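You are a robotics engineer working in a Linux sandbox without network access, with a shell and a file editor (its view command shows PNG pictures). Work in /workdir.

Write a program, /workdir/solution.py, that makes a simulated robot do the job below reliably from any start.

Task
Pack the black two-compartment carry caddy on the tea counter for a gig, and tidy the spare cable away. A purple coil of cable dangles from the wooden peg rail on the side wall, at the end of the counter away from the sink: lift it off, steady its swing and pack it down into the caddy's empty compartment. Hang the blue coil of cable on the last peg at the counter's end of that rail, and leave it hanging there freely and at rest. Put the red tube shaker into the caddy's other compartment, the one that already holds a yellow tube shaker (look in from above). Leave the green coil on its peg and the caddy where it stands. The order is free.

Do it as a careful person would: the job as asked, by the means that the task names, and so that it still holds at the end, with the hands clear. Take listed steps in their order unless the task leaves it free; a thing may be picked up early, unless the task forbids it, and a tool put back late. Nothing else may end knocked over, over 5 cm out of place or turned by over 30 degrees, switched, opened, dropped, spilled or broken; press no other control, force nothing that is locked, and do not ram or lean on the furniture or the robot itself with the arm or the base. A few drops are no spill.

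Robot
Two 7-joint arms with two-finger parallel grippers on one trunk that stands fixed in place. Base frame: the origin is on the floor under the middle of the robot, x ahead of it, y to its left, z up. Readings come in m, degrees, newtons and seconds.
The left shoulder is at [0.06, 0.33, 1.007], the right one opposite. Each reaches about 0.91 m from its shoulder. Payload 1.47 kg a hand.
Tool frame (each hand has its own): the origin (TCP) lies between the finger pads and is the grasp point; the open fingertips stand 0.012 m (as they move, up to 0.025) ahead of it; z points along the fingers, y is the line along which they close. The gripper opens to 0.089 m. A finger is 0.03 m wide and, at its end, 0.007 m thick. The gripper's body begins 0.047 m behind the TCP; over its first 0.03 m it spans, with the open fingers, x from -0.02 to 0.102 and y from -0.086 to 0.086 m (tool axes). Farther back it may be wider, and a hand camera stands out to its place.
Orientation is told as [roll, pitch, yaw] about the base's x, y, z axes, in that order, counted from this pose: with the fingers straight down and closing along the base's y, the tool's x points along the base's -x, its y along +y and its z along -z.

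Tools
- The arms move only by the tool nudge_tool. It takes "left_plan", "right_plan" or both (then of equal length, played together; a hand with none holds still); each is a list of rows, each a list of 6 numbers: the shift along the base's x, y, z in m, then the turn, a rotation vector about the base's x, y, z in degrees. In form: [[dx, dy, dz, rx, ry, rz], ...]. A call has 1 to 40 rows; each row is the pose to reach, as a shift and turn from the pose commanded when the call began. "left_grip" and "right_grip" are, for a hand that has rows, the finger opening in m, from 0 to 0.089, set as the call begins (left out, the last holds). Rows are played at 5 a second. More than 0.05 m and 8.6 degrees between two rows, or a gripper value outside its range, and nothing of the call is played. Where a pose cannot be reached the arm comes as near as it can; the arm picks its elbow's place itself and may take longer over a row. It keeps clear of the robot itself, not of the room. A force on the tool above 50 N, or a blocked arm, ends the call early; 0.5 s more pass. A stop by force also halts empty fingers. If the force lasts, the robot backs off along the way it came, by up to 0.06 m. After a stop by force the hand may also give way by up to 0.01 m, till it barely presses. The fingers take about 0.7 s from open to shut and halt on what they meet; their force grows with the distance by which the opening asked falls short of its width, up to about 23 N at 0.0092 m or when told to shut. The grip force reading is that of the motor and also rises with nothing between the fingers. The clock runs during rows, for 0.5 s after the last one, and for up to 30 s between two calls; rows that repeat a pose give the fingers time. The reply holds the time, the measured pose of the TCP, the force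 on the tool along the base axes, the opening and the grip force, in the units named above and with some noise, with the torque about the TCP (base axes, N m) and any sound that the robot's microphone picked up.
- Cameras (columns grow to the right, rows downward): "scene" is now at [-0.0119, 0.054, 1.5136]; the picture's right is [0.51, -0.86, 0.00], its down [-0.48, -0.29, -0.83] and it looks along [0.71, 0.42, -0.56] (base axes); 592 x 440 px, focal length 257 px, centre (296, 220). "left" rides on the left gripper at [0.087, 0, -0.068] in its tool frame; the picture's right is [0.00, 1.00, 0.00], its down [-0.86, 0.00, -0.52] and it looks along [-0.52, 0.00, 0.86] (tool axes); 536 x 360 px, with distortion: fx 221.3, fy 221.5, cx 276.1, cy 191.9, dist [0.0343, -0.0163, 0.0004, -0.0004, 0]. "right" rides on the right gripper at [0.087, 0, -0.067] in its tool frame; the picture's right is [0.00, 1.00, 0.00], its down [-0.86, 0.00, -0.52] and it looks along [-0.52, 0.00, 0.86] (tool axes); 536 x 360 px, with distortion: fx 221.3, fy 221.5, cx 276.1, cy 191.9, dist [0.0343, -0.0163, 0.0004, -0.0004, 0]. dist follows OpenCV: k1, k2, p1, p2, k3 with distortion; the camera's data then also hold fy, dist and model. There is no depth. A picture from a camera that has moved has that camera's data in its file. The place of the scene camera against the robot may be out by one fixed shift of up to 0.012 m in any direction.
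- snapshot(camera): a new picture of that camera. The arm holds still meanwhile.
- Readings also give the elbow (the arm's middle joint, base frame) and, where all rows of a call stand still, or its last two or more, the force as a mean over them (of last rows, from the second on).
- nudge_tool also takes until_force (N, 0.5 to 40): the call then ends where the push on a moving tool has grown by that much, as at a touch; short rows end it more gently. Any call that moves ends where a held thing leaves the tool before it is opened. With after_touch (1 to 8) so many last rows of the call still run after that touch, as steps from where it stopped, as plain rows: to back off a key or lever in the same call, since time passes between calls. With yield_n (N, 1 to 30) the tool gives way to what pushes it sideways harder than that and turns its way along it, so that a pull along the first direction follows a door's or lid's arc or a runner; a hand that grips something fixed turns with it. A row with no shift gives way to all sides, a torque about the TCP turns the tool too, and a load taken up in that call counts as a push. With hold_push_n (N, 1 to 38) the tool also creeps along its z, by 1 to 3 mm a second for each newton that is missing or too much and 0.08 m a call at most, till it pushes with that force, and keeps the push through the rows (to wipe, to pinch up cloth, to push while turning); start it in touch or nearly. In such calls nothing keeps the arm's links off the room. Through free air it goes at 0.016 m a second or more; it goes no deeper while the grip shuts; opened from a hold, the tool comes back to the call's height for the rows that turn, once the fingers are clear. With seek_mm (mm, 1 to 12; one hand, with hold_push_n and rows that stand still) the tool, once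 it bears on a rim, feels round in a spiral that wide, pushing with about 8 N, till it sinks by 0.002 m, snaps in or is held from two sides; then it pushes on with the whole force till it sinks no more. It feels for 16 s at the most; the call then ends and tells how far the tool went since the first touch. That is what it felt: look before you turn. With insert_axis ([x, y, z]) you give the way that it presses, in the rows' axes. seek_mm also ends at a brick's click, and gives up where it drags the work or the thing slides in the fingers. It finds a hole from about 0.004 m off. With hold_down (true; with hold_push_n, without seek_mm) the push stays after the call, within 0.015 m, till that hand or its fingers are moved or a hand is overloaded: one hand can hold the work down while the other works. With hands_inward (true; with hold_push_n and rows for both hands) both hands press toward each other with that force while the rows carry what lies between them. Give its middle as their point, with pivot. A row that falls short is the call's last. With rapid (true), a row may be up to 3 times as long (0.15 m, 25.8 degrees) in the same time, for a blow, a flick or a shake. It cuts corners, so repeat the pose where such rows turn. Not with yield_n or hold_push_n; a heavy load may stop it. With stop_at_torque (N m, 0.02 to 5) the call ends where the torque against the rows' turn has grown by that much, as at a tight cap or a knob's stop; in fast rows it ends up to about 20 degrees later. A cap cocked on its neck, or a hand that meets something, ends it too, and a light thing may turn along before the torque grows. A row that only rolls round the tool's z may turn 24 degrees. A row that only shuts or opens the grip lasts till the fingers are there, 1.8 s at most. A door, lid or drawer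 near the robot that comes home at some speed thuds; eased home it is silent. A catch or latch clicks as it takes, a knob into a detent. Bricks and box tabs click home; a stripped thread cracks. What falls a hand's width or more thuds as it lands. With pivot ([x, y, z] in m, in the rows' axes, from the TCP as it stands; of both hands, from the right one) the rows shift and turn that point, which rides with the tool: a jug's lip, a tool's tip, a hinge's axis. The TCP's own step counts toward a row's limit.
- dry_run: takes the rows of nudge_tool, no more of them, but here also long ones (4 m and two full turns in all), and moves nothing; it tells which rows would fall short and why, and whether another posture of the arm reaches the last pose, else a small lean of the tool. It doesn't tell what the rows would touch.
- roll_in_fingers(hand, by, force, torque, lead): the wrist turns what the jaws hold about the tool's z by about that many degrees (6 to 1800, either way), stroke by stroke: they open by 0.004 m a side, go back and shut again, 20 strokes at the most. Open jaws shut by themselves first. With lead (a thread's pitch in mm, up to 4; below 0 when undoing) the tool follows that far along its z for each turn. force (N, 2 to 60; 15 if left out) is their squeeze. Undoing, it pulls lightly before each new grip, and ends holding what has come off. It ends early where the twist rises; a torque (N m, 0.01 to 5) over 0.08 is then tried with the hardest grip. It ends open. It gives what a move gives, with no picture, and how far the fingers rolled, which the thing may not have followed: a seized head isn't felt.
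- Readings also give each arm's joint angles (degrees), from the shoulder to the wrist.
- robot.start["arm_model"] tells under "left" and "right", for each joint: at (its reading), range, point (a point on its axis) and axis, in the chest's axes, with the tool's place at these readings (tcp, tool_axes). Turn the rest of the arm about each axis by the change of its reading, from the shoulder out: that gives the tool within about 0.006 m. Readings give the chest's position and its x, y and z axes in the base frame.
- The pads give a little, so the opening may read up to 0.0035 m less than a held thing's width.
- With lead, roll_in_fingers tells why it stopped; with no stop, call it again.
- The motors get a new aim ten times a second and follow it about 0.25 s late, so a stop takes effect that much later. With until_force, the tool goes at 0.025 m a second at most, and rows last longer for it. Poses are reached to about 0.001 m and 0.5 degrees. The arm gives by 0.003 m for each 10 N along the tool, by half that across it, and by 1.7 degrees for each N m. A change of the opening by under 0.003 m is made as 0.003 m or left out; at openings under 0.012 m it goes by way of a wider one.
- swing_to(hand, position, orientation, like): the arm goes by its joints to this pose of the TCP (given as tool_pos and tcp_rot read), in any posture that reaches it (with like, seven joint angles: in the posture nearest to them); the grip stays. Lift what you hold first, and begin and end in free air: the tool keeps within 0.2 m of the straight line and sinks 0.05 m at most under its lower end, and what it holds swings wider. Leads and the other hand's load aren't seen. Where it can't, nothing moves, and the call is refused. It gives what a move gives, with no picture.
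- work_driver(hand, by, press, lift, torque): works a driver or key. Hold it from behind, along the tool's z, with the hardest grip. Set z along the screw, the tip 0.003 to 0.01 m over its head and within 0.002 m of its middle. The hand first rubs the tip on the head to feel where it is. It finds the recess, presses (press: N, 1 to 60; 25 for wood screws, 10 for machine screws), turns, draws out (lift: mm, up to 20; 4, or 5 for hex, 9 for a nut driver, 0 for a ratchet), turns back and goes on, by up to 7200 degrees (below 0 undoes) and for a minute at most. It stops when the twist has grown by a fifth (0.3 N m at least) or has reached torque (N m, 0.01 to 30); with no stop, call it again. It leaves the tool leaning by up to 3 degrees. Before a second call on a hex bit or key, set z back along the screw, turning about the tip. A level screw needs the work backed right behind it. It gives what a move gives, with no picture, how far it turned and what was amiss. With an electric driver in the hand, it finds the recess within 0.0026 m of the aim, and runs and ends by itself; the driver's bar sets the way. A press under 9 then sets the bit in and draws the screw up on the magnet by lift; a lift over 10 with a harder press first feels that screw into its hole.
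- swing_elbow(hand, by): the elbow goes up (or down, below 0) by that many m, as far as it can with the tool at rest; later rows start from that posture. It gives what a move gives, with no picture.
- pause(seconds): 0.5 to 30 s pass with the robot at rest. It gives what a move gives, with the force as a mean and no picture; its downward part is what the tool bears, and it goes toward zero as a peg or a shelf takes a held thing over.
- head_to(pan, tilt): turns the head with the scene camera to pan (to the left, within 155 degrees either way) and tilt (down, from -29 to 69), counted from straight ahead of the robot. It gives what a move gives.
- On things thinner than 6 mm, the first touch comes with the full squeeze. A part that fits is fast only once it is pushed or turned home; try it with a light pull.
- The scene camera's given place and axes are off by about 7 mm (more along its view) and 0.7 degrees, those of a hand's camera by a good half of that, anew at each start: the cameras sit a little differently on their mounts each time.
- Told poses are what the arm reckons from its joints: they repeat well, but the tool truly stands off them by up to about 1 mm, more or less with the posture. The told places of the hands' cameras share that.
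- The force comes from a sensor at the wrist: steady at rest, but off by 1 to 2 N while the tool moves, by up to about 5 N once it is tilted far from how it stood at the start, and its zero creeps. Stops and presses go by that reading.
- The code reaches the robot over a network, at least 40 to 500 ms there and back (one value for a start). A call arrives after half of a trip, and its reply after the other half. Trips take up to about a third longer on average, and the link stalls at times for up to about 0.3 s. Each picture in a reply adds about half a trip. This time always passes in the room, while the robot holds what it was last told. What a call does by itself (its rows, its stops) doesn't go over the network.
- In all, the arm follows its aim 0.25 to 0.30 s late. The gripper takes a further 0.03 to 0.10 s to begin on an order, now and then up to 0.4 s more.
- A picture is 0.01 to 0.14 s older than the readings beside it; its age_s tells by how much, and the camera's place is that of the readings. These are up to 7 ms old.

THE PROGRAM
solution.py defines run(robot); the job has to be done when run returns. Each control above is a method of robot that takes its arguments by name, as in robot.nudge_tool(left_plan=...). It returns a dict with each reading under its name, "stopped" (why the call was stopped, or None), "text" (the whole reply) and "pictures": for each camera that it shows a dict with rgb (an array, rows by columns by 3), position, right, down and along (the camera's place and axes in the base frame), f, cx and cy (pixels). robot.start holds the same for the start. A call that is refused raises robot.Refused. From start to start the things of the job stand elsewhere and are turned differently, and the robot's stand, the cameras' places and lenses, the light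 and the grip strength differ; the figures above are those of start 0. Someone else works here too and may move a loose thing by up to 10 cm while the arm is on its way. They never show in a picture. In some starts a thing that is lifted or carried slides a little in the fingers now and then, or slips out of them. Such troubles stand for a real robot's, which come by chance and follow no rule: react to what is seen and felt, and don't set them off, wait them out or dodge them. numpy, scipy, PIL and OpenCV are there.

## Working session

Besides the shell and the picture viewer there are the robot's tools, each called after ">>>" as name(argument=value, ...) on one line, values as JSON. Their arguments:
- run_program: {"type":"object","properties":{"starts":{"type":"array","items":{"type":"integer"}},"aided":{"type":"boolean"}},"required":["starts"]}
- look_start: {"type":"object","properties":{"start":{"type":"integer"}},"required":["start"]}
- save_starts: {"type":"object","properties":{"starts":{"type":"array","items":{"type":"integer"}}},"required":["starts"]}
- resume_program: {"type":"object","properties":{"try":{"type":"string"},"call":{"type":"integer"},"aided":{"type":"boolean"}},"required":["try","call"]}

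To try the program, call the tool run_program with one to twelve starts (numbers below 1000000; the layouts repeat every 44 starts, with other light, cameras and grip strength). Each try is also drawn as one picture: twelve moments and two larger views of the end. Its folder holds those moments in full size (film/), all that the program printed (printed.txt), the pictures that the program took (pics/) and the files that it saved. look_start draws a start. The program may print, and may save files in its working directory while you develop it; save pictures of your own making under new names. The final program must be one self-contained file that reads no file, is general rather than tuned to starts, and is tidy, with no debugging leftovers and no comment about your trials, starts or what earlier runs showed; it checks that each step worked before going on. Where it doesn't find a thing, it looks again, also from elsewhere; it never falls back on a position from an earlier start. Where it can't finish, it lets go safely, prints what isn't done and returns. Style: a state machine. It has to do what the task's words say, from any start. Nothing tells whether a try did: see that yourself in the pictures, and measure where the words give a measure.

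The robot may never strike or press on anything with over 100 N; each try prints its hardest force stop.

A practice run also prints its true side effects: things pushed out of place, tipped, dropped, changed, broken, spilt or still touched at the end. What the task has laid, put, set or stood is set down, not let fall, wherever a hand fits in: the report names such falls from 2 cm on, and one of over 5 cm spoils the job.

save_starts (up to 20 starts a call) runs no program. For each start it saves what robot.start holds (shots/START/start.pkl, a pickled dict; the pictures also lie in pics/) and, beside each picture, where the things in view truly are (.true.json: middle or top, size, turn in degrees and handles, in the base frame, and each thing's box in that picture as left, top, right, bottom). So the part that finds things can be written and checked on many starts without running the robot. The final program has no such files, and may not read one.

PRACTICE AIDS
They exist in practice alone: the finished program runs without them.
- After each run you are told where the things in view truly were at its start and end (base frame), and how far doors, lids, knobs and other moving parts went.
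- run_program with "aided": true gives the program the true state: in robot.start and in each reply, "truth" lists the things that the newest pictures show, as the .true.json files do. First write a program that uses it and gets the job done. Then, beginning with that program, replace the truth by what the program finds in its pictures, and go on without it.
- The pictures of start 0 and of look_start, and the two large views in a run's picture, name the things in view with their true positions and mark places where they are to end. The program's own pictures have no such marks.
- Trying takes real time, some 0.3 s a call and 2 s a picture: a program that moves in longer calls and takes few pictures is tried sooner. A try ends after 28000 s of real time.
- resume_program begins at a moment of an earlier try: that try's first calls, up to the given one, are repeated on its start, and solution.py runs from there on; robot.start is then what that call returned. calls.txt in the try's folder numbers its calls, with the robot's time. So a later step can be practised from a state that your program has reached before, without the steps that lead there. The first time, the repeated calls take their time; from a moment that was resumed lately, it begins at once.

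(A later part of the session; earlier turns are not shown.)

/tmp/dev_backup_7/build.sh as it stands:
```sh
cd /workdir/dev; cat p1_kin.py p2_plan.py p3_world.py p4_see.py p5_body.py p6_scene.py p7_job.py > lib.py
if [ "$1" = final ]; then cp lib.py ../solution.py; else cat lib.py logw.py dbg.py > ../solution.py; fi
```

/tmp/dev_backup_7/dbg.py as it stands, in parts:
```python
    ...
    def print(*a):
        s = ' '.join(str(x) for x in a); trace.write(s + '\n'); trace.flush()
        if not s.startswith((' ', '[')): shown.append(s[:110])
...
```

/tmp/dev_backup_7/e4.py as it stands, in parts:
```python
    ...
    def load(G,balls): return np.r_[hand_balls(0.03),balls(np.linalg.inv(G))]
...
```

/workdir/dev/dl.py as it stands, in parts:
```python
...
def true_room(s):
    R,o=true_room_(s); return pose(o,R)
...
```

```bash
cd /workdir/dev; cat > r22.py <<'E'
import sys
from dl import *
f='../runs/'+sys.argv[1]; s=int(f.split('start')[1])%44; R=true_room(s); Ri=np.linalg.inv(R)
st,log,states=pickle.load(open(f+'/log.pkl','rb'))
for i,(n,k,r) in enumerate(log):
    for t in r.get('truth',[]):
        if 'switch' in t['name']:
            print(i+1,[x[0]+':'+str(x[2]) for x in states if x[1]<=i][-1],t)
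E
python r22.py 025_start245 | cut -c1-260 | head -50; python r17.py 025_start245 'tube shaker'
```

```text
3 survey:None {'name': 'kettle switch', 'centre': [0.901, 0.305, 0.948], 'handles': [[0.897, 0.302, 0.952]], 'moves': 'turns', 'axis': [0.5, -0.87, 0.0], 'pivot': [0.935, 0.324, 0.948], 'now': -0.0, 'shut_open': [0.0, 14.0]}
4 survey:None {'name': 'kettle switch', 'centre': [0.901, 0.305, 0.948], 'handles': [[0.897, 0.302, 0.952]], 'moves': 'turns', 'axis': [0.5, -0.87, 0.0], 'pivot': [0.935, 0.324, 0.948], 'now': -0.0, 'shut_open': [0.0, 14.0]}
5 survey:None {'name': 'kettle switch', 'centre': [0.901, 0.305, 0.948], 'handles': [[0.897, 0.302, 0.952]], 'moves': 'turns', 'axis': [0.5, -0.87, 0.0], 'pivot': [0.935, 0.324, 0.948], 'now': -0.0, 'shut_open': [0.0, 14.0]}
6 survey:None {'name': 'kettle switch', 'centre': [0.901, 0.305, 0.948], 'handles': [[0.897, 0.302, 0.952]], 'moves': 'turns', 'axis': [0.5, -0.87, 0.0], 'pivot': [0.935, 0.324, 0.948], 'now': -0.0, 'shut_open': [0.0, 14.0]}
44 approach:blue {'name': 'kettle switch', 'centre': [0.901, 0.305, 0.948], 'handles': [[0.897, 0.302, 0.952]], 'moves': 'turns', 'axis': [0.5, -0.87, 0.0], 'pivot': [0.935, 0.324, 0.948], 'now': -0.0, 'shut_open': [0.0, 14.0]}
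45 approach:blue {'name': 'kettle switch', 'centre': [0.901, 0.305, 0.948], 'handles': [[0.897, 0.302, 0.952]], 'moves': 'turns', 'axis': [0.5, -0.87, 0.0], 'pivot': [0.935, 0.324, 0.948], 'now': -0.0, 'shut_open': [0.0, 14.0]}
46 approach:blue {'name': 'kettle switch', 'centre': [0.901, 0.305, 0.948], 'handles': [[0.897, 0.302, 0.952]], 'moves': 'turns', 'axis': [0.5, -0.87, 0.0], 'pivot': [0.935, 0.324, 0.948], 'now': -0.0, 'shut_open': [0.0, 14.0]}
50 approach:blue {'name': 'kettle switch', 'centre': [0.901, 0.305, 0.948], 'handles': [[0.897, 0.302, 0.952]], 'moves': 'turns', 'axis': [0.5, -0.87, 0.0], 'pivot': [0.935, 0.324, 0.948], 'now': -0.0, 'shut_open': [0.0, 14.0]}
51 approach:blue {'name': 'kettle switch', 'centre': [0.901, 0.305, 0.948], 'handles': [[0.897, 0.302, 0.952]], 'moves': 'turns', 'axis': [0.5, -0.87, 0.0], 'pivot': [0.935, 0.324, 0.948], 'now': -0.0, 'shut_open': [0.0, 14.0]}
52 approach:blue {'name': 'kettle switch', 'centre': [0.901, 0.305, 0.948], 'handles': [[0.897, 0.302, 0.952]], 'moves': 'turns', 'axis': [0.5, -0.87, 0.0], 'pivot': [0.935, 0.324, 0.948], 'now': -0.0, 'shut_open': [0.0, 14.0]}
53 take:blue {'name': 'kettle switch', 'centre': [0.901, 0.305, 0.948], 'handles': [[0.897, 0.302, 0.952]], 'moves': 'turns', 'axis': [0.5, -0.87, 0.0], 'pivot': [0.935, 0.324, 0.948], 'now': -0.0, 'shut_open': [0.0, 14.0]}
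54 take:blue {'name': 'kettle switch', 'centre': [0.901, 0.305, 0.948], 'handles': [[0.897, 0.302, 0.952]], 'moves': 'turns', 'axis': [0.5, -0.87, 0.0], 'pivot': [0.935, 0.324, 0.948], 'now': -0.0, 'shut_open': [0.0, 14.0]}
62 approach:blue {'name': 'kettle switch', 'centre': [0.901, 0.305, 0.948], 'handles': [[0.897, 0.302, 0.952]], 'moves': 'turns', 'axis': [0.5, -0.87, 0.0], 'pivot': [0.935, 0.324, 0.948], 'now': -0.0, 'shut_open': [0.0, 14.0]}
63 approach:blue {'name': 'kettle switch', 'centre': [0.901, 0.305, 0.948], 'handles': [[0.897, 0.302, 0.952]], 'moves': 'turns', 'axis': [0.5, -0.87, 0.0], 'pivot': [0.935, 0.324, 0.948], 'now': -0.0, 'shut_open': [0.0, 14.0]}
64 approach:blue {'name': 'kettle switch', 'centre': [0.901, 0.305, 0.948], 'handles': [[0.897, 0.302, 0.952]], 'moves': 'turns', 'axis': [0.5, -0.87, 0.0], 'pivot': [0.935, 0.324, 0.948], 'now': -0.0, 'shut_open': [0.0, 14.0]}
65 approach:blue {'name': 'kettle switch', 'centre': [0.901, 0.305, 0.948], 'handles': [[0.897, 0.302, 0.952]], 'moves': 'turns', 'axis': [0.5, -0.87, 0.0], 'pivot': [0.935, 0.324, 0.948], 'now': -0.0, 'shut_open': [0.0, 14.0]}
66 take:blue {'name': 'kettle switch', 'centre': [0.901, 0.305, 0.948], 'handles': [[0.897, 0.302, 0.952]], 'moves': 'turns', 'axis': [0.5, -0.87, 0.0], 'pivot': [0.935, 0.324, 0.948], 'now': -0.0, 'shut_open': [0.0, 14.0]}
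67 take:blue {'name': 'kettle switch', 'centre': [0.901, 0.305, 0.948], 'handles': [[0.897, 0.302, 0.952]], 'moves': 'turns', 'axis': [0.5, -0.87, 0.0], 'pivot': [0.935, 0.324, 0.948], 'now': -0.0, 'shut_open': [0.0, 14.0]}
78 approach:blue {'name': 'kettle switch', 'centre': [0.901, 0.305, 0.948], 'handles': [[0.897, 0.302, 0.952]], 'moves': 'turns', 'axis': [0.5, -0.87, 0.0], 'pivot': [0.935, 0.324, 0.948], 'now': -0.0, 'shut_open': [0.0, 14.0]}
79 approach:blue {'name': 'kettle switch', 'centre': [0.901, 0.305, 0.948], 'handles': [[0.897, 0.302, 0.952]], 'moves': 'turns', 'axis': [0.5, -0.87, 0.0], 'pivot': [0.935, 0.324, 0.948], 'now': -0.0, 'shut_open': [0.0, 14.0]}
80 approach:blue {'name': 'kettle switch', 'centre': [0.901, 0.305, 0.948], 'handles': [[0.897, 0.302, 0.952]], 'moves': 'turns', 'axis': [0.5, -0.87, 0.0], 'pivot': [0.935, 0.324, 0.948], 'now': -0.0, 'shut_open': [0.0, 14.0]}
81 recover:blue {'name': 'kettle switch', 'centre': [0.901, 0.305, 0.948], 'handles': [[0.897, 0.302, 0.952]], 'moves': 'turns', 'axis': [0.5, -0.87, 0.0], 'pivot': [0.935, 0.324, 0.948], 'now': -0.0, 'shut_open': [0.0, 14.0]}
82 recover:blue {'name': 'kettle switch', 'centre': [0.901, 0.305, 0.948], 'handles': [[0.897, 0.302, 0.952]], 'moves': 'turns', 'axis': [0.5, -0.87, 0.0], 'pivot': [0.935, 0.324, 0.948], 'now': -0.0, 'shut_open': [0.0, 14.0]}
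83 recover:blue {'name': 'kettle switch', 'centre': [0.901, 0.305, 0.948], 'handles': [[0.897, 0.302, 0.952]], 'moves': 'turns', 'axis': [0.5, -0.87, 0.0], 'pivot': [0.935, 0.324, 0.948], 'now': -0.0, 'shut_open': [0.0, 14.0]}
84 approach:blue {'name': 'kettle switch', 'centre': [0.901, 0.305, 0.948], 'handles': [[0.897, 0.302, 0.952]], 'moves': 'turns', 'axis': [0.5, -0.87, 0.0], 'pivot': [0.935, 0.324, 0.948], 'now': -0.0, 'shut_open': [0.0, 14.0]}
85 approach:blue {'name': 'kettle switch', 'centre': [0.901, 0.305, 0.948], 'handles': [[0.897, 0.302, 0.952]], 'moves': 'turns', 'axis': [0.5, -0.87, 0.0], 'pivot': [0.935, 0.324, 0.948], 'now': -0.0, 'shut_open': [0.0, 14.0]}
86 approach:blue {'name': 'kettle switch', 'centre': [0.901, 0.305, 0.948], 'handles': [[0.897, 0.302, 0.952]], 'moves': 'turns', 'axis': [0.5, -0.87, 0.0], 'pivot': [0.935, 0.324, 0.948], 'now': -0.0, 'shut_open': [0.0, 14.0]}
87 approach:blue {'name': 'kettle switch', 'centre': [0.901, 0.305, 0.948], 'handles': [[0.897, 0.302, 0.952]], 'moves': 'turns', 'axis': [0.5, -0.87, 0.0], 'pivot': [0.935, 0.324, 0.948], 'now': -0.0, 'shut_open': [0.0, 14.0]}
88 approach:blue {'name': 'kettle switch', 'centre': [0.901, 0.305, 0.948], 'handles': [[0.897, 0.302, 0.952]], 'moves': 'turns', 'axis': [0.5, -0.87, 0.0], 'pivot': [0.935, 0.324, 0.948], 'now': -0.0, 'shut_open': [0.0, 14.0]}
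89 approach:blue {'name': 'kettle switch', 'centre': [0.901, 0.305, 0.948], 'handles': [[0.897, 0.302, 0.952]], 'moves': 'turns', 'axis': [0.5, -0.87, 0.0], 'pivot': [0.935, 0.324, 0.948], 'now': -0.0, 'shut_open': [0.0, 14.0]}
114 approach:blue {'name': 'kettle switch', 'centre': [0.901, 0.305, 0.948], 'handles': [[0.897, 0.302, 0.952]], 'moves': 'turns', 'axis': [0.5, -0.87, 0.0], 'pivot': [0.935, 0.324, 0.948], 'now': -0.0, 'shut_open': [0.0, 14.0]}
115 take:blue {'name': 'kettle switch', 'centre': [0.901, 0.305, 0.948], 'handles': [[0.897, 0.302, 0.952]], 'moves': 'turns', 'axis': [0.5, -0.87, 0.0], 'pivot': [0.935, 0.324, 0.948], 'now': -0.0, 'shut_open': [0.0, 14.0]}
116 take:blue {'name': 'kettle switch', 'centre': [0.901, 0.305, 0.948], 'handles': [[0.897, 0.302, 0.952]], 'moves': 'turns', 'axis': [0.5, -0.87, 0.0], 'pivot': [0.935, 0.324, 0.948], 'now': -0.0, 'shut_open': [0.0, 14.0]}
124 approach:blue {'name': 'kettle switch', 'centre': [0.901, 0.305, 0.948], 'handles': [[0.897, 0.302, 0.952]], 'moves': 'turns', 'axis': [0.5, -0.87, 0.0], 'pivot': [0.935, 0.324, 0.948], 'now': -0.0, 'shut_open': [0.0, 14.0]}
125 take:blue {'name': 'kettle switch', 'centre': [0.901, 0.305, 0.948], 'handles': [[0.897, 0.302, 0.952]], 'moves': 'turns', 'axis': [0.5, -0.87, 0.0], 'pivot': [0.935, 0.324, 0.948], 'now': -0.0, 'shut_open': [0.0, 14.0]}
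126 take:blue {'name': 'kettle switch', 'centre': [0.901, 0.305, 0.948], 'handles': [[0.897, 0.302, 0.952]], 'moves': 'turns', 'axis': [0.5, -0.87, 0.0], 'pivot': [0.935, 0.324, 0.948], 'now': -0.0, 'shut_open': [0.0, 14.0]}
151 approach:red {'name': 'kettle switch', 'centre': [0.901, 0.305, 0.948], 'handles': [[0.897, 0.302, 0.952]], 'moves': 'turns', 'axis': [0.5, -0.87, 0.0], 'pivot': [0.935, 0.324, 0.948], 'now': -0.0, 'shut_open': [0.0, 14.0]}
152 approach:red {'name': 'kettle switch', 'centre': [0.901, 0.305, 0.948], 'handles': [[0.897, 0.302, 0.952]], 'moves': 'turns', 'axis': [0.5, -0.87, 0.0], 'pivot': [0.935, 0.324, 0.948], 'now': -0.0, 'shut_open': [0.0, 14.0]}
153 approach:red {'name': 'kettle switch', 'centre': [0.901, 0.305, 0.948], 'handles': [[0.897, 0.302, 0.952]], 'moves': 'turns', 'axis': [0.5, -0.87, 0.0], 'pivot': [0.935, 0.324, 0.948], 'now': -0.0, 'shut_open': [0.0, 14.0]}
154 approach:red {'name': 'kettle switch', 'centre': [0.901, 0.305, 0.948], 'handles': [[0.897, 0.302, 0.952]], 'moves': 'turns', 'axis': [0.5, -0.87, 0.0], 'pivot': [0.935, 0.324, 0.948], 'now': -0.0, 'shut_open': [0.0, 14.0]}
155 approach:red {'name': 'kettle switch', 'centre': [0.901, 0.305, 0.948], 'handles': [[0.897, 0.302, 0.952]], 'moves': 'turns', 'axis': [0.5, -0.87, 0.0], 'pivot': [0.935, 0.324, 0.948], 'now': -0.0, 'shut_open': [0.0, 14.0]}
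156 approach:red {'name': 'kettle switch', 'centre': [0.901, 0.305, 0.948], 'handles': [[0.897, 0.302, 0.952]], 'moves': 'turns', 'axis': [0.5, -0.87, 0.0], 'pivot': [0.935, 0.324, 0.948], 'now': -0.0, 'shut_open': [0.0, 14.0]}
157 take:red {'name': 'kettle switch', 'centre': [0.901, 0.305, 0.948], 'handles': [[0.897, 0.302, 0.952]], 'moves': 'turns', 'axis': [0.5, -0.87, 0.0], 'pivot': [0.935, 0.324, 0.948], 'now': -0.0, 'shut_open': [0.0, 14.0]}
158 take:red {'name': 'kettle switch', 'centre': [0.901, 0.305, 0.948], 'handles': [[0.897, 0.302, 0.952]], 'moves': 'turns', 'axis': [0.5, -0.87, 0.0], 'pivot': [0.935, 0.324, 0.948], 'now': -0.0, 'shut_open': [0.0, 14.0]}
159 take:red {'name': 'kettle switch', 'centre': [0.901, 0.305, 0.948], 'handles': [[0.897, 0.302, 0.952]], 'moves': 'turns', 'axis': [0.5, -0.87, 0.0], 'pivot': [0.935, 0.324, 0.948], 'now': -0.0, 'shut_open': [0.0, 14.0]}
160 take:red {'name': 'kettle switch', 'centre': [0.901, 0.305, 0.948], 'handles': [[0.897, 0.302, 0.952]], 'moves': 'turns', 'axis': [0.5, -0.87, 0.0], 'pivot': [0.935, 0.324, 0.948], 'now': -0.0, 'shut_open': [0.0, 14.0]}
161 take:red {'name': 'kettle switch', 'centre': [0.901, 0.305, 0.948], 'handles': [[0.897, 0.302, 0.952]], 'moves': 'turns', 'axis': [0.5, -0.87, 0.0], 'pivot': [0.935, 0.324, 0.948], 'now': -0.0, 'shut_open': [0.0, 14.0]}
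162 take:red {'name': 'kettle switch', 'centre': [0.901, 0.305, 0.948], 'handles': [[0.897, 0.302, 0.952]], 'moves': 'turns', 'axis': [0.5, -0.87, 0.0], 'pivot': [0.935, 0.324, 0.948], 'now': -0.0, 'shut_open': [0.0, 14.0]}
163 take:red {'name': 'kettle switch', 'centre': [0.901, 0.305, 0.948], 'handles': [[0.897, 0.302, 0.952]], 'moves': 'turns', 'axis': [0.5, -0.87, 0.0], 'pivot': [0.935, 0.324, 0.948], 'now': -0.0, 'shut_open': [0.0, 14.0]}
164 steady:red {'name': 'kettle switch', 'centre': [0.901, 0.305, 0.948], 'handles': [[0.897, 0.302, 0.952]], 'moves': 'turns', 'axis': [0.5, -0.87, 0.0], 'pivot': [0.935, 0.324, 0.948], 'now': -0.0, 'shut_open': [0.0, 14.0]}
1 survey:None tube shaker [ 0.367 -0.058  0.97 ] 21.0 0
3 survey:None carry caddy [ 0.213 -0.473  1.015] 90.0 0
7 survey:None tube shaker [ 0.297 -0.607  0.974] 0.0 0
162 take:red tube shaker [ 0.367 -0.057  0.984] 21.0 0
163 take:red tube shaker [ 0.324 -0.083  1.081] 21.0 0
167 carry:red tube shaker [ 0.368 -0.083  0.934] -110.0 90
168 recover:red tube shaker [ 0.369 -0.08   0.934] -110.0 90
177 take:red tube shaker [ 0.372 -0.079  0.934] -116.0 90
179 take:red tube shaker [ 0.372 -0.079  0.948] -117.0 90
180 take:red tube shaker [ 0.358 -0.08   1.002] -117.0 90
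184 carry:red tube shaker [0.26  0.    0.934] -178.0 90
200 take:red tube shaker [0.261 0.002 0.947] -178.0 90
201 take:red tube shaker [ 0.259 -0.02   1.001] -178.0 90
206 carry:red tube shaker [ 0.178 -0.106  1.037] -105.0 1
208 lower:red tube shaker [ 0.179 -0.106  0.99 ] -102.0 0
209 lower:red tube shaker [ 0.178 -0.106  0.97 ] -102.0 0
224 take:red tube shaker [ 0.179 -0.106  0.985] -102.0 0
225 take:red tube shaker [ 0.17  -0.107  1.04 ] -102.0 0
230 carry:red tube shaker [ 0.236 -0.237  1.113] -138.0 0
231 carry:red tube shaker [ 0.294 -0.344  1.116] -140.0 12
233 lower:red tube shaker [ 0.295 -0.344  1.054] -141.0 5
234 lower:red tube shaker [ 0.294 -0.344  1.005] -141.0 1
235 lower:red tube shaker [ 0.294 -0.345  0.974] -141.0 0
```

View /workdir/runs/025_start245/film.png

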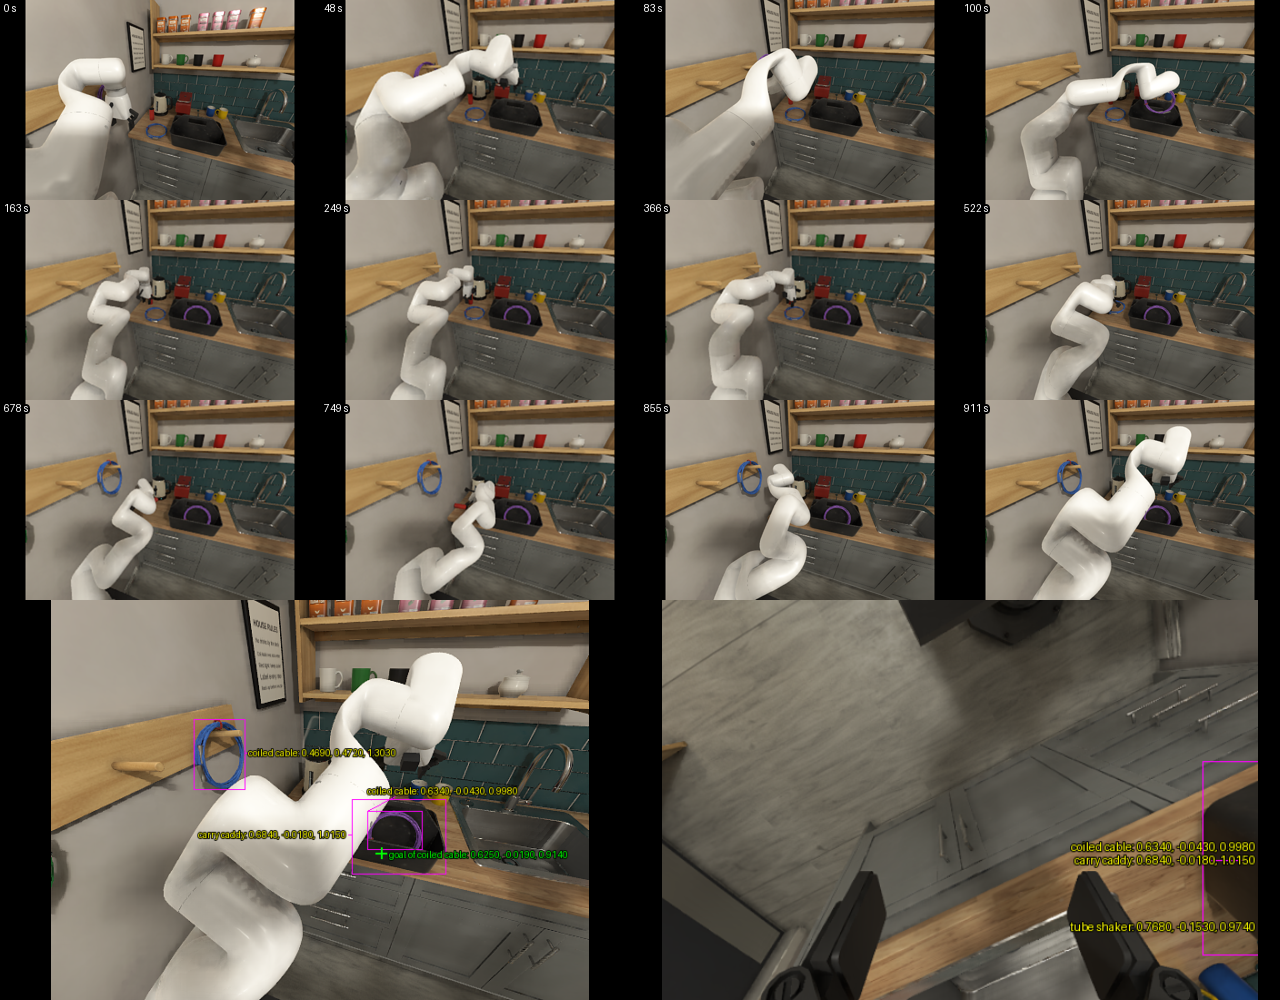

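```bash
cd /workdir/dev; python r22.py 025_start245 | sed -E "s/\{.*'now': ([^,]*),.*/\1/" | awk '{printf "%s:%s(%s) ", $1,$2,$3}' | sed -E 's/[0-9]+:[a-z]+:[a-zA-Z]+\(-?0.0\) //g'; echo; python r22.py 025_start245 | awk '{printf "%s ", $1}'; echo; sed -n 160,190p ../runs/025_start245/calls.txt | cut -c1-150
```

```text
167:carry:red(14.0) 168:recover:red(14.0) 169:recover:red(14.0) 170:recover:red(14.0) 171:approach:red(14.0) 172:approach:red(14.0) 173:approach:red(14.0) 174:take:red(14.0) 175:take:red(14.0) 176:take:red(14.0) 177:take:red(14.0) 178:take:red(14.0) 179:take:red(14.0) 180:take:red(14.0) 181:steady:red(14.0) 182:steady:red(14.0) 183:steady:red(14.0) 184:carry:red(14.0) 185:recover:red(14.0) 186:recover:red(14.0) 192:approach:red(14.0) 
3 4 5 6 44 45 46 50 51 52 53 54 62 63 64 65 66 67 78 79 80 81 82 83 84 85 86 87 88 89 114 115 116 124 125 126 151 152 153 154 155 156 157 158 159 160 161 162 163 164 165 166 167 168 169 170 171 172 173 174 175 176 177 178 179 180 181 182 183 184 185 186 192 193 194 195 196 203 204 205 206 218 219 220 221 222 232 233 234 235 236 237 238 239 240 241 242 243 
160 624.0 s nudge_tool
161 624.3 s snapshot
162 626.3 s nudge_tool
163 631.6 s nudge_tool
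164 633.4 s pause
165 633.6 s snapshot
166 634.1 s snapshot
167 639.1 s nudge_tool
168 641.8 s pause
169 642.1 s snapshot
170 642.6 s snapshot
171 665.3 s nudge_tool
172 672.6 s nudge_tool
173 673.0 s snapshot
174 677.7 s nudge_tool
175 680.0 s nudge_tool
176 680.2 s snapshot
177 682.4 s nudge_tool
178 682.6 s snapshot
179 684.6 s nudge_tool
180 687.8 s nudge_tool
181 689.6 s pause
182 689.8 s snapshot
183 690.4 s snapshot
184 704.9 s nudge_tool
185 707.7 s pause
186 707.9 s snapshot
187 708.4 s snapshot
188 729.7 s nudge_tool
189 734.1 s swing_elbow
190 740.0 s nudge_tool
```

```bash
cd /workdir; sh dev/build.sh final; cp -r dev /tmp/dev_backup_8; wc solution.py; cat dev/p1_kin.py dev/p2_plan.py
```

```text
  2167  14085 115097 solution.py
"""Packs the carry caddy on the tea counter, and hangs the spare cable on the peg rail.

The purple coil goes from its peg into the caddy's empty compartment, the blue coil onto the peg that is then free,
and the red shaker to the yellow one. The room and the things in it are found by fitting their shapes to the colours
in the pictures; each move is played through on a model of the arm before it is asked for. The class Job at the end
is the state machine.
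"""

from functools import partial

import cv2
import numpy as np
from numpy.linalg import inv, norm, solve, svd
from scipy.spatial.transform import Rotation

X, Y, Z = np.eye(3)
TOOL_DOWN = np.diag([-1.0, 1.0, -1.0])


# ---------------------------------------------------------------- geometry

def unit(v):
    v = np.asarray(v, float)
    return v / np.maximum(norm(v, axis=-1, keepdims=True), 1e-12)


def turn(axis, degrees):
    """Rotation matrix (or a stack of them) about one axis."""
    x, y, z = unit(axis)
    k = np.array([[0, -z, y], [z, 0, -x], [-y, x, 0]])
    a = np.radians(np.asarray(degrees, float))[..., None, None]
    return np.eye(3) + np.sin(a) * k + (1 - np.cos(a)) * (k @ k)


def rotations(vectors):
    """Rotation matrix (or a stack of them) of a rotation vector in degrees."""
    return Rotation.from_rotvec(vectors, degrees=True).as_matrix()


def pose(position=(0, 0, 0), rotation=np.eye(3)):
    t = np.eye(4)
    t[:3, :3], t[:3, 3] = rotation, position
    return t


def frame(z, x):
    """Axes with the given z, and with x as near to the given one as can be."""
    z = unit(z)
    x = unit(np.asarray(x, float) - z * np.dot(x, z))
    return np.column_stack([x, np.cross(z, x), z])


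def shifted(t, by):
    return pose(t[:3, 3] + by, t[:3, :3])


def apply(t, points):
    return np.asarray(points, float) @ t[:3, :3].T + t[:3, 3]


def difference(a, b):
    """Shift and rotation vector (degrees) that lead from pose a to pose b."""
    return b[:3, 3] - a[:3, 3], Rotation.from_matrix(b[:3, :3] @ a[:3, :3].T).as_rotvec(degrees=True)


def varied(base, changes):
    """Poses that are shifted and turned (degrees) from a base pose, in its own axes."""
    out = np.tile(np.eye(4), (len(changes), 1, 1))
    out[:, :3, 3], out[:, :3, :3] = changes[:, :3], rotations(changes[:, 3:])
    return base @ out


def wrap(degrees):
    return (degrees + 180.0) % 360.0 - 180.0


# -------------------------------------------------------------- kinematics

class Arm:
    """Forward and inverse kinematics of one arm, from the robot's own arm model."""

    def __init__(self, name, model, chest):
        self.name = name
        self.limits = np.array(model["range"], float)
        points, axes = np.array(model["point"], float), unit(model["axis"])
        tool = pose(model["tcp"], Rotation.from_matrix(np.array(model["tool_axes"]).T).as_matrix())
        for i, reading in enumerate(model["at"]):
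            r = turn(axes[i], -reading)
            back = pose(points[i] - r @ points[i], r)
            points[i + 1:], axes[i + 1:] = apply(back, points[i + 1:]), axes[i + 1:] @ r.T
            tool = back @ tool
        self.mount = chest @ pose(points[1])
        self.axes = np.round(axes)
        self.points = (points - points[1]) * [1, 0, 1]
        self.tool = pose((tool[:3, 3] - points[1]) * [1, 0, 1], tool[:3, :3])
        self.side = self.axes[0, 2]
        self.bumps = []             # postures in which the arm was blocked

    @property
    def shoulder(self):
        return self.mount[:3, 3]

    def links(self, q):
        """Poses of the seven links and of the tool, for a stack of postures."""
        q = np.atleast_2d(q)
        out = np.empty((len(q), 8, 4, 4))
        t = self.mount
        step = np.tile(np.eye(4), (len(q), 1, 1))
        for i in range(7):
            r = turn(self.axes[i], q[:, i])
            step[:, :3, :3], step[:, :3, 3] = r, self.points[i] - r @ self.points[i]
            t = out[:, i] = t @ step
        out[:, 7] = t @ self.tool
        return out

    def tool_at(self, q):
        return self.links(q)[0, 7]

    def elbow(self, links):
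        return links[:, 3, :3, :3] @ self.points[3] + links[:, 3, :3, 3]

    def jacobian(self, links):
        axes = np.einsum("nkij,kj->nki", links[:, :7, :3, :3], self.axes)
        points = np.einsum("nkij,kj->nki", links[:, :7, :3, :3], self.points) + links[:, :7, :3, 3]
        arms = links[:, 7:, :3, 3] - points
        return np.concatenate([np.cross(axes, arms), axes], axis=2).transpose(0, 2, 1)

    def slack(self, q):
        """Degrees that are left to the nearest joint limit."""
        return np.minimum(q - self.limits[:, 0], self.limits[:, 1] - q).min(axis=-1)

    def lameness(self, q):
        """Degrees to the nearest posture in which some small move of the tool takes a large one of the joints."""
        shoulder, wrist = (np.hypot(q[:, bend], 0.5 * (np.abs(q[:, roll]) - 90)) for bend, roll in ((1, 2), (5, 4)))
        return np.minimum(np.minimum(shoulder, wrist), np.hypot(q[:, 1], q[:, 5]))

    def reserve(self, targets, elbow):
        """How much farther than these tool poses the arm reaches with its elbow at this angle."""
        span = norm(self.points[3] + turn(self.axes[3], elbow) @ (self.points[5] - self.points[3]))
        wrist = (self.points[5] - self.tool[:3, 3]) @ self.tool[:3, :3]
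        shoulder = np.einsum("...ji,...j->...i", targets[..., :3, :3], self.shoulder - targets[..., :3, 3])
        return span - np.hypot(norm(shoulder[..., :2], axis=-1) - norm(wrist[:2]), shoulder[..., 2] - wrist[2])

    def postures(self, targets, spacing=8.0):
        """All postures for a stack of tool poses, the last joint being sampled; and whose they are."""
        targets = inv(self.mount) @ np.reshape(targets, (-1, 4, 4))
        rolls = np.arange(-168.0, 169.0, spacing)
        owner, q7 = np.repeat(np.arange(len(targets)), len(rolls)), np.tile(rolls, len(targets))
        r6 = targets[owner, :3, :3] @ self.tool[:3, :3].T @ turn(self.axes[6], -q7)
        wrist = targets[owner, :3, 3] + r6 @ (self.points[5] - self.tool[:3, 3])
        upper, fore = self.points[3], self.points[5] - self.points[3]
        span = norm(wrist, axis=1)
        a, b = upper @ fore, upper @ np.cross(self.axes[3], fore)
        cosine = (span ** 2 - upper @ upper - fore @ fore) / (2 * np.hypot(a, b))
        ok = np.abs(cosine) < 1
        owner, q7, r6, wrist, cosine = owner[ok], q7[ok], r6[ok], wrist[ok], cosine[ok]
        found = []
        for bend in (1, -1):
            q4 = np.degrees(np.arctan2(b, a) + bend * np.arccos(cosine)) % 360
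            r4 = turn(self.axes[3], q4)
            u0, u = unit(upper + r4 @ fore), unit(wrist)
            v0, axis5, axis6 = np.cross(Y, u0), r4 @ self.axes[4], r6 @ self.axes[5]
            along = np.sum(axis6 * u, axis=1)
            across = axis6 - along[:, None] * u
            lean = -np.sum(axis5 * u0, axis=1) * along / (np.sum(axis5 * v0, axis=1) * norm(across, axis=1) + 1e-12)
            for swivel in (1, -1):
                sine = swivel * np.sqrt(np.maximum(1 - lean ** 2, 0))
                v = lean[:, None] * unit(across) + sine[:, None] * np.cross(u, unit(across))
                r3 = np.stack([u, v, np.cross(u, v)], axis=2) @ np.stack([u0, v0, np.cross(u0, v0)], axis=1)
                r56 = (r3 @ r4).transpose(0, 2, 1) @ r6
                q5 = np.degrees(np.arctan2(-r56[:, 0, 1], r56[:, 1, 1])) * self.axes[4, 2]
                q6 = np.degrees(np.arctan2(-r56[:, 2, 0], r56[:, 2, 2])) * self.axes[5, 1]
                for s in (1, -1):
                    q1 = np.degrees(np.arctan2(s * r3[:, 1, 2], s * r3[:, 0, 2])) * self.axes[0, 2]
                    q2 = np.degrees(s * np.arccos(np.clip(r3[:, 2, 2], -1, 1))) * self.axes[1, 1]
                    q3 = np.degrees(np.arctan2(s * r3[:, 2, 1], -s * r3[:, 2, 0])) * self.axes[2, 2]
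                    q = np.column_stack([q1, q2, q3, q4, q5, q6, q7])
                    ok = (np.abs(lean) < 1) & (self.slack(q) > 6)
                    found.append((q[ok], owner[ok]))
        return np.concatenate([f[0] for f in found]), np.concatenate([f[1] for f in found])

    def follow(self, q, targets, tries=5):
        """The postures nearest to q that reach the target poses, and what is missing (m)."""
        q = np.array(np.atleast_2d(q), float)
        targets = np.broadcast_to(targets, (len(q), 4, 4))
        for attempt in range(tries + 1):
            links = self.links(q)
            spin = Rotation.from_matrix(targets[:, :3, :3] @ links[:, 7, :3, :3].transpose(0, 2, 1)).as_rotvec()
            error = np.hstack([targets[:, :3, 3] - links[:, 7, :3, 3], 0.3 * spin])
            missing = norm(error, axis=1)
            if attempt == tries or missing.max() < 2e-4:
                return q, missing
            j = self.jacobian(links) * np.array([1, 1, 1, 0.3, 0.3, 0.3])[:, None]
            jt = j.transpose(0, 2, 1)
            q += np.clip(np.degrees(jt @ solve(j @ jt + 1e-4 * np.eye(6), error[..., None]))[..., 0], -12, 12)


# --------------------------------------------------------------- clearance

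# Balls that wrap the right arm (link, x, y, z, radius) with all joints at zero; the left one mirrors it.
ARM_BALLS = np.array([
    [0, 0, 0, -0.2, 0.06], [0, 0, 0, -0.1, 0.06], [0, 0, 0, 0, 0.06],
    [1, 0, 0.068, 0, 0.058], [1, 0, 0.063, 0.055, 0.061], [1, 0, 0.064, 0.104, 0.059], [1, 0, 0.004, 0.112, 0.057],
    [2, 0, 0, 0.18, 0.05], [2, 0.006, 0.009, 0.232, 0.053], [2, 0.02, 0.021, 0.272, 0.052],
    [2, 0.045, 0.022, 0.294, 0.051],
    [3, 0.05, -0.018, 0.293, 0.048], [3, 0.051, -0.069, 0.294, 0.051], [3, 0.016, -0.062, 0.332, 0.058],
    [3, -0.018, -0.057, 0.373, 0.057], [3, -0.026, -0.008, 0.368, 0.055], [3, -0.024, 0, 0.432, 0.052],
    [4, -0.025, 0, 0.494, 0.048], [4, -0.025, -0.036, 0.543, 0.047], [4, -0.025, -0.052, 0.588, 0.044],
    [4, -0.025, -0.052, 0.634, 0.045],
    [5, -0.03, 0.016, 0.636, 0.051], [5, -0.093, 0, 0.634, 0.049], [5, -0.067, 0.008, 0.661, 0.048],
    [5, -0.099, 0, 0.686, 0.046]])
MOVING, UPPER_ARM, FOREARM, WRIST = slice(3, None), slice(11), slice(15, 19), slice(19, None)
MAX_OPENING = 0.089
STRETCHED = 33.0            # the elbow's angle below which the arm is too near to straight
ARM_ROOM = 0.015            # least distance from the arm's links to anything, on the way
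ARM_SQUEEZE = 0.005         # the same where the fingers work, if there is no better way
ARM_COMFORT = 0.05
HAND_ROOM = 0.018           # least distance from the hand and its load to anything, on the way


def fingertip(opening):
    """How far the fingertips stand ahead of the grasp point."""
    return 0.012 + 0.013 * (1 - (opening / MAX_OPENING) ** 2)


def hand_balls(opening, tips=True):
    """Balls (x, y, z, radius) that wrap the gripper and its camera, in the tool's frame."""
    tip, half = fingertip(opening), opening / 2
    balls = [[0, 0, -0.16, 0.04], [0.087, 0, -0.078, 0.022], [0.055, 0, -0.1, 0.014],
             [-0.036, 0, -0.097, 0.024], [0, 0, -0.067, 0.021]]
    for s in (1, -1):
        balls += [[0, s * 0.044, -0.16, 0.014], [0, s * 0.017, -0.125, 0.036], [0, s * 0.024, -0.095, 0.029],
                  [0, s * 0.032, -0.067, 0.021], [0, s * (half + 0.029), tip - 0.074, 0.015],
                  [0, s * (half + 0.014), tip - 0.052, 0.015]]
        balls += [[x, s * (half + 0.004), tip - back, 0.007]
                  for x in (-0.009, 0.009) for back in ((0.006, 0.02, 0.034) if tips else (0.034,))]
    return np.array(balls)


def carried(tools, balls):
    """Centres of balls that ride on a stack of poses."""
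    return balls[:, :3] @ tools[:, :3, :3].transpose(0, 2, 1) + tools[:, None, :3, 3]


def box(place, low, high, rounding=0.0):
    """An obstacle: the box between two corners in the frame place, with rounded upright edges."""
    low, high = np.array(low, float), np.array(high, float)
    return place @ pose((low + high) / 2), (high - low) / 2, rounding


class Obstacles:
    """Boxes and balls to keep clear of; all of them count as smaller by the leeway."""

    def __init__(self, boxes, balls=(), leeway=0.0):
        self.boxes, self.leeway = boxes, leeway
        self.balls = np.array(balls, np.float32).reshape(-1, 4)

    def gap(self, centres, radii, enough=0.08):
        """Least free distance of each set of balls; centres is sets x balls x 3."""
        if not len(centres):
            return np.zeros(0)
        points = np.ascontiguousarray(centres.reshape(-1, 3).T, np.float32)
        low, high = points.min(axis=1), points.max(axis=1)
        reach = enough + radii.max()
        distance = np.full(points.shape[1], reach, np.float32)
        for place, half, rounding in self.boxes:
            extent = np.abs(place[:3, :3]) @ half + reach
            if (place[:3, 3] - extent > high).any() or (place[:3, 3] + extent < low).any():
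                continue
            inward = place[:3, :3].T
            d = np.abs(inward.astype(np.float32) @ points - (inward @ place[:3, 3:]).astype(np.float32))
            d -= (half - [rounding, rounding, 0]).astype(np.float32)[:, None]
            a, b = np.maximum(d[0], 0), np.maximum(d[1], 0)
            side = np.sqrt(a * a + b * b) + np.minimum(np.maximum(d[0], d[1]), 0) - np.float32(rounding)
            a, b = np.maximum(side, 0), np.maximum(d[2], 0)
            np.minimum(distance, np.sqrt(a * a + b * b) + np.minimum(np.maximum(side, d[2]), 0), out=distance)
        for ball in self.balls:
            if (ball[:3] - ball[3] - reach < high).all() and (ball[:3] + ball[3] + reach > low).all():
                d = points - ball[:3, None]
                np.minimum(distance, np.sqrt(d[0] * d[0] + d[1] * d[1] + d[2] * d[2]) - ball[3], out=distance)
        return np.minimum((distance.reshape(len(centres), -1) - radii).min(axis=1) + self.leeway, enough)

    def gap_along(self, ways, balls):
        """Least free distance of balls that ride along each way (a stack of equally many poses)."""
        if not len(ways):
            return np.zeros(0)
        tools = np.concatenate([ways[:, :1]] + [blend(ways[:, i], ways[:, i + 1], 0.015, 6)
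                                                for i in range(ways.shape[1] - 1)], axis=1)
        return self.gap(carried(tools.reshape(-1, 4, 4), balls), balls[:, 3]).reshape(len(ways), -1).min(axis=1)


def blend(starts, ends, step, angle):
    """Equally many poses on each of the straight ways from starts (left out) to ends."""
    shift = ends[:, :3, 3] - starts[:, :3, 3]
    spin = Rotation.from_matrix(ends[:, :3, :3] @ starts[:, :3, :3].transpose(0, 2, 1)).as_rotvec()
    n = int(np.ceil(max(norm(shift, axis=1).max() / step,
                        np.degrees(norm(spin, axis=1).max()) / angle, 1)))
    share = (np.arange(1, n + 1) / n)[None, :, None]
    out = np.tile(np.eye(4), (len(starts), n, 1, 1))
    turns = Rotation.from_rotvec((spin[:, None] * share).reshape(-1, 3)).as_matrix().reshape(len(starts), n, 3, 3)
    out[:, :, :3, :3] = turns @ starts[:, None, :3, :3]
< truncated lines 303-331 >
...um())]
        self.ways, self.costs, self.work, self.sequel = ways[best], costs[best], work, ()

    def shun(self, failures):
        """Raises the cost of the ways whose fingers work at or near one of these tool poses."""
        for failure in failures:
            off = self.ways[:, self.work] - failure
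            for point, reach in (([0, 0, 0, 1], 0.014), ([0, 0, -0.1, 1], 0.025)):
                self.costs += 1.2 * np.exp(-np.sum((off @ point) ** 2, axis=1) / reach ** 2)
        return self

    def cost(self, which, q, ease):
        """What these ways cost when they are begun in these postures."""
        onward = norm(q[:, None] - self.sequel, axis=2).min(axis=1) / 120 if len(self.sequel) else 0
        return self.costs[which] + discomfort(ease) + onward


class Route:
    """Steps (tool poses, and rises of the elbow), the posture at their end, and the least ease and gap on the way."""

    def __init__(self, q, steps=(), length=0.0, ease=1.0, gap=1.0):
        self.q, self.steps, self.length, self.ease, self.gap, self.uses = q, steps, length, ease, gap, 0
        self.cost = length + 0.7 * discomfort(ease) + 0.5 * discomfort(gap)

    def then(self, step, q, length, ease, gap):
        return Route(q, (*self.steps, step), self.length + length, min(self.ease, ease), min(self.gap, gap))


class Planner:
    """Finds moves of one arm that keep clear of the room.

    The robot follows a straight move of the tool with the least motion of its joints, and it can swing
    its elbow up or down in between. Both are played through here before they are asked for.
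    """

    def __init__(self, arm, obstacles, hand, thorough=False, care=None):
        self.arm, self.obstacles, self.hand, self.thorough, self.care = arm, obstacles, hand, thorough, care
        self.random = np.random.default_rng(0)

    def scatter(self, poses, costs, spread, copies):
        """Poses and their costs; for a thorough search also copies that are off by up to the spread."""
        which = np.repeat(np.arange(len(poses)), copies * self.thorough)
        changes = np.random.default_rng(0).uniform(-1, 1, (len(which), 6))
        costs = np.broadcast_to(costs, len(poses))
        return (np.concatenate([poses, varied(poses[which], changes * spread)]),
                np.concatenate([costs, costs[which] + np.mean(changes ** 2, axis=1)]))

    def gaps(self, ways, balls):
        """Least free distance of balls that ride along each way; below zero also where the way is out of reach."""
        gap = np.where(self.arm.reserve(ways, STRETCHED).min(axis=1) > 0.002, 1.0, -1.0)
        for part in [ways[:, i:i + 1] for i in range(ways.shape[1])] + [ways] * (ways.shape[1] > 1):
            gap[gap > 0] = np.minimum(gap[gap > 0], self.obstacles.gap_along(part[gap > 0], balls))
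        return gap

    def ease(self, links, q):
        """How freely the arm stands, in m: the least of its distances and of its joints' reserves."""
        centres, radii = arm_centres(self.arm, links), ARM_BALLS[:, 4]
        ease = np.minimum(self.obstacles.gap(centres[:, MOVING], radii[MOVING]), 0.003 * (self.arm.slack(q) - 3))
        ease = np.minimum(ease, np.minimum(ARM_ROOM + 0.002 * (q[:, 3] - STRETCHED), 0.004 * self.arm.lameness(q)))
        for bump in self.arm.bumps:
            ease = np.minimum(ease, 0.001 * norm((q - bump)[:, :5], axis=1))
        coarse = self.hand[self.hand[:, 3] > 0.01]
        upper, fore, wrist = ((centres[:, part], radii[part]) for part in (UPPER_ARM, FOREARM, WRIST))
        hand = carried(links[:, 7], coarse), coarse[:, 3]
        return np.min([ease, apart(upper, wrist) - 0.008, apart(upper, hand) - 0.008, apart(fore, hand)], axis=0)

    def glide(self, q, ends, with_hand):
        """Plays straight moves through: the postures at their ends, the arm's ease and the hand's gap."""
        tools = blend(self.arm.links(q)[:, 7], ends, 0.03, 6)
        trail, lost = [], np.zeros(len(q), bool)
        for i in range(tools.shape[1]):
            after, missing = self.arm.follow(q, tools[:, i], 2)
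            lost |= (missing > 0.002) | (np.abs(after - q).max(axis=1) > 16)
            q = after
            trail.append(q)
        ease, gap = np.full(len(q), -1.0), np.full(len(q), 1.0)
        trail = np.stack(trail, axis=1)
        lost |= (self.arm.slack(trail).min(axis=1) < 6) | (trail[:, :, 3].min(axis=1) < STRETCHED - 3)
        if not lost.all():
            trail = trail[~lost].reshape(-1, 7)
            links = self.arm.links(trail)
            ease[~lost] = self.ease(links, trail).reshape(-1, tools.shape[1]).min(axis=1)
            if with_hand:
                gaps = self.obstacles.gap(carried(links[:, 7], self.hand), self.hand[:, 3])
                gap[~lost] = gaps.reshape(-1, tools.shape[1]).min(axis=1)
        return q, ease, gap

    def swivel(self, q, wanted):
        """Plays a swing of the elbow towards the wanted postures through: postures, rise and ease."""
        first, links = q, self.arm.links(q)
        tools, heights = links[:, 7], self.arm.elbow(links)[:, 2]
        ease, going, sense = np.full(len(q), 1.0), np.ones(len(q), bool), None
        for _ in range(16):
            free = svd(self.arm.jacobian(links))[2][:, -1]
            due = np.sum(free * (wanted - q), axis=1)
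            after = self.arm.follow(q + 6 * np.sign(due)[:, None] * free, tools, 1)[0]
            next_links = self.arm.links(after)
            rise = self.arm.elbow(next_links)[:, 2] - self.arm.elbow(links)[:, 2]
            sense = np.sign(rise) if sense is None else sense
            going &= (np.abs(due) > 5) & (rise * sense > 0.002) & (self.arm.slack(after) > 8)
            if not going.any():
                break
            q = np.where(going[:, None], after, q)
            links = np.where(going[:, None, None, None], next_links, links)
            ease[going] = np.minimum(ease[going], self.ease(links[going], q[going]))
        rise = self.arm.elbow(links)[:, 2] - heights
        worth = np.abs(rise) > 0.012
        return np.where(worth[:, None], q, first), np.where(worth, rise, 0), np.where(worth, ease, 1.0)

    def through(self, q, ways):
        """The arm's ease along each way, begun in posture q at its first pose."""
        ease = self.ease(self.arm.links(q), q)
        for i in range(1, ways.shape[1]):
            q, part, _ = self.glide(q, ways[:, i], False)
            ease = np.minimum(ease, part)
        return ease

    def entries(self, choices, most=60):
        """Postures from which the arm can run through the ways: postures, whose they are, and their costs."""
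        ways = choices.ways
        q, owner = self.arm.postures(ways[:, 0])
        keep = q[:, 3] > STRETCHED
        q, owner = q[keep], owner[keep]
        for i in range(1, ways.shape[1]):
            keep = np.isin(owner, self.arm.postures(ways[:, i], 12.0)[1])
            q, owner = q[keep], owner[keep]
        if len(q):
            ease = self.ease(self.arm.links(q), q)
            rank = choices.cost(owner, q, ease) + 0.5 * self.random.random(len(q))
            keep = [i for i in np.argsort(rank) if ease[i] > ARM_ROOM][:most]
            q, owner = q[keep], owner[keep]
        if not len(q):
            return q, owner, np.zeros(0)
        ease = self.through(q, ways[owner])
        keep = ease > ARM_SQUEEZE
        return q[keep], owner[keep], choices.cost(owner, q, ease)[keep]

    def price(self, choices, most=60):
        """The cost of the best way that the arm can take at all."""
        return min(self.entries(choices, most)[2], default=np.inf) if len(choices.costs) else np.inf

    def step_over(self, q0, choices):
        """A route of one short step, if some way begins close by and is nearly as good as any."""
        here, ways = self.arm.tool_at(q0), choices.ways
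        far = np.array([norm(shift) + norm(spin) / 300
                        for shift, spin in (difference(here, way[0]) for way in ways)])
        near = np.flatnonzero(far < 0.09)
        if not len(near):
            return None
        q, ease, gap = self.glide(np.tile(q0, (len(near), 1)), ways[near, 0], True)
        ease = np.minimum(ease, self.through(q, ways[near]))
        cost = np.where((ease > 0.8 * ARM_SQUEEZE) & (gap > 0.005), choices.cost(near, q, ease) + 8 * far[near], np.inf)
        which = near[np.argmin(cost)]
        return ([ways[which, 0]], which) if cost.min() < min(self.price(choices), 20) + 1.2 else None

    def route(self, q0, choices, rounds=45, width=60):
        """Steps that lead from posture q0 to the start of one of the ways, and which way that is.

        A tree of routes grows towards the postures in which the ways can be begun, and strays more from round to round.
        """
        short = self.step_over(q0, choices)
        if short:
            return short
        goals, owner, price = self.entries(choices, 500)
        if not len(goals):
            return None
        needs, random = self.needs(q0, 1, 0.002), self.random
        price = price + norm(goals - q0, axis=1) / 200
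        tree, best = [Route(q0)], (np.inf, None, None)
        tree += filter(None, self.swing(tree * 12, q0 + random.normal(0, 40, (12, 7)), needs))
        for attempt in range(rounds):
            pick = np.argmin(price - random.gumbel(0, 0.15 + 0.02 * attempt, (width, len(goals))), axis=1)
            left = norm(np.array([route.q for route in tree]) - goals[pick, None], axis=2) / 100
            promise = left + [0.6 * route.cost + 0.015 * route.uses for route in tree]
            parents = [tree[i] for i in np.argmin(promise - random.gumbel(0, 0.1, left.shape), axis=1)]
            last, spread = random.random(width) < (0.5 if attempt else 0.2), min(0.5 + 0.1 * attempt, 2)
            wanted, ends = self.aims(parents, goals[pick], choices.ways[owner[pick], 0], last, spread)
            grown = self.extend(parents, ends, needs)
            alive = [i for i, route in enumerate(grown) if route]
            if not alive:
                continue
            grown = [grown[i] for i in alive]
            grown += self.swing(grown, wanted[alive], needs)
            tree += filter(None, grown)
            arrived = [(route, owner[pick[i]]) for route, i in zip(grown, 2 * alive) if route and last[i]]
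            if arrived:
                q, which = np.array([route.q for route, _ in arrived]), np.array([way for _, way in arrived])
                ease = self.through(q, choices.ways[which])
                costs = choices.cost(which, q, ease) + [route.cost for route, _ in arrived]
                costs[ease <= ARM_SQUEEZE] = np.inf
                i = np.argmin(costs)
                best = min(best, (costs[i], arrived[i][0].steps, which[i]), key=lambda found: found[0])
            if best[0] < price.min() + 0.4 + 0.1 * attempt or (best[1] and attempt >= 16):
                break
        return best[1] and (list(best[1]), best[2])

    def aims(self, routes, goals, starts, last, spread):
        """For each route, a posture and a tool pose to go on to: the goal's for a last step, else ones on the way."""
        q, n = np.array([route.q for route in routes]), len(routes)
        share, scale = self.random.uniform(0.2, 0.7, (n, 1)), spread * self.random.random((n, 1))
        wanted = q + (goals - q) * share + scale * self.random.normal(0, 25, q.shape)
        here, ends = self.arm.links(q)[:, 7, :3, 3], self.arm.links(wanted)[:, 7]
        line = here + (starts[:, :3, 3] - here) * share
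        ends[:, :3, 3] = (line + self.random.random((n, 1)) ** 2 * (ends[:, :3, 3] - line)
                          + scale * self.random.normal(0.04 * Z, 0.1, line.shape))
        if self.care:
            careful = self.random.random(n) < 0.7
            ends[careful] = self.care.righted(ends[careful], starts[careful], self.random.random(careful.sum()))
        return np.where(last[:, None], goals, wanted), np.where(last[:, None, None], starts, ends)

    def extend(self, routes, ends, needs):
        """The routes with a straight move added; None for those that don't keep clear."""
        q = np.array([route.q for route in routes])
        here = self.arm.links(q)[:, 7]
        after, ease, gap = self.glide(q, ends, True)
        lengths = norm((ends - here)[:, :3, 3], axis=1) + norm(after - q, axis=1) / 400 + 0.05
        if self.care:
            lengths *= 1 + self.care.risk(blend(here, ends, 0.06, 12)).mean(axis=1)
        for route in routes:
            route.uses += 1
        clear = (ease > needs[0]) & (gap > needs[1])
        return [route.then(ends[i], after[i], lengths[i], ease[i], gap[i]) if clear[i] else None
                for i, route in enumerate(routes)]

    def swing(self, routes, wanted, needs):
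        """The routes with a swing of the elbow added; None for those where it is of no use or doesn't keep clear."""
        q, rise, ease = self.swivel(np.array([route.q for route in routes]), wanted)
        return [route.then(float(rise[i]), q[i], 0.12, ease[i], 1.0) if rise[i] and ease[i] > needs[0] else None
                for i, route in enumerate(routes)]

    def needs(self, q, share, leeway):
        """The ease and the gap that a move from this posture has to keep: the usual ones, or nearly what it has now."""
        links = self.arm.links(q)
        gap = self.obstacles.gap(carried(links[:, 7], self.hand), self.hand[:, 3])[0]
        return min(share * ARM_ROOM, self.ease(links, q[None])[0] - leeway), min(share * HAND_ROOM, gap - leeway)

    def escape(self, q0):
        """The end of a short straight move that takes the hand out of a tight place, or None."""
        here, count = self.arm.tool_at(q0), 160
        spins = rotations(self.random.normal(0, 8, (count, 3)) * self.random.random((count, 1)))
        shifts = 0.08 * unit(unit(Z - here[:3, 2]) + self.random.normal(0, 0.6, (count, 3)))
        ends = np.array([pose(here[:3, 3] + shift, spin @ here[:3, :3]) for shift, spin in zip(shifts, spins)])
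        _, ease, gap = self.glide(np.tile(q0, (count, 1)), ends, True)
        need_ease, need_gap = self.needs(q0, 1, 0.003)
        room = self.obstacles.gap(carried(ends, self.hand), self.hand[:, 3]) + gap + np.minimum(ease, 0.03)
        ok = (ease > need_ease) & (gap > need_gap)
        return ends[np.argmax(np.where(ok, room, -1))] if ok.any() else None

    def holds(self, q, steps, way):
        """Whether the tool steps of a route, up to the next swing of the elbow, keep clear from posture q."""
        (need_ease, need_gap), q = self.needs(q, 0.7, 0.004), q[None]
        for step in steps:
            if isinstance(step, float):
                return True
            q, ease, gap = self.glide(q, step[None], True)
            if ease[0] < need_ease or gap[0] < need_gap:
                return False
        return self.through(q, way[None])[0] > 0.6 * ARM_SQUEEZE


def discomfort(distance):
    return 1.5 * (1 - np.clip(distance / ARM_COMFORT, 0, 1)) ** 2 + 2 * (1 - np.clip(distance / ARM_ROOM, 0, 1))
```

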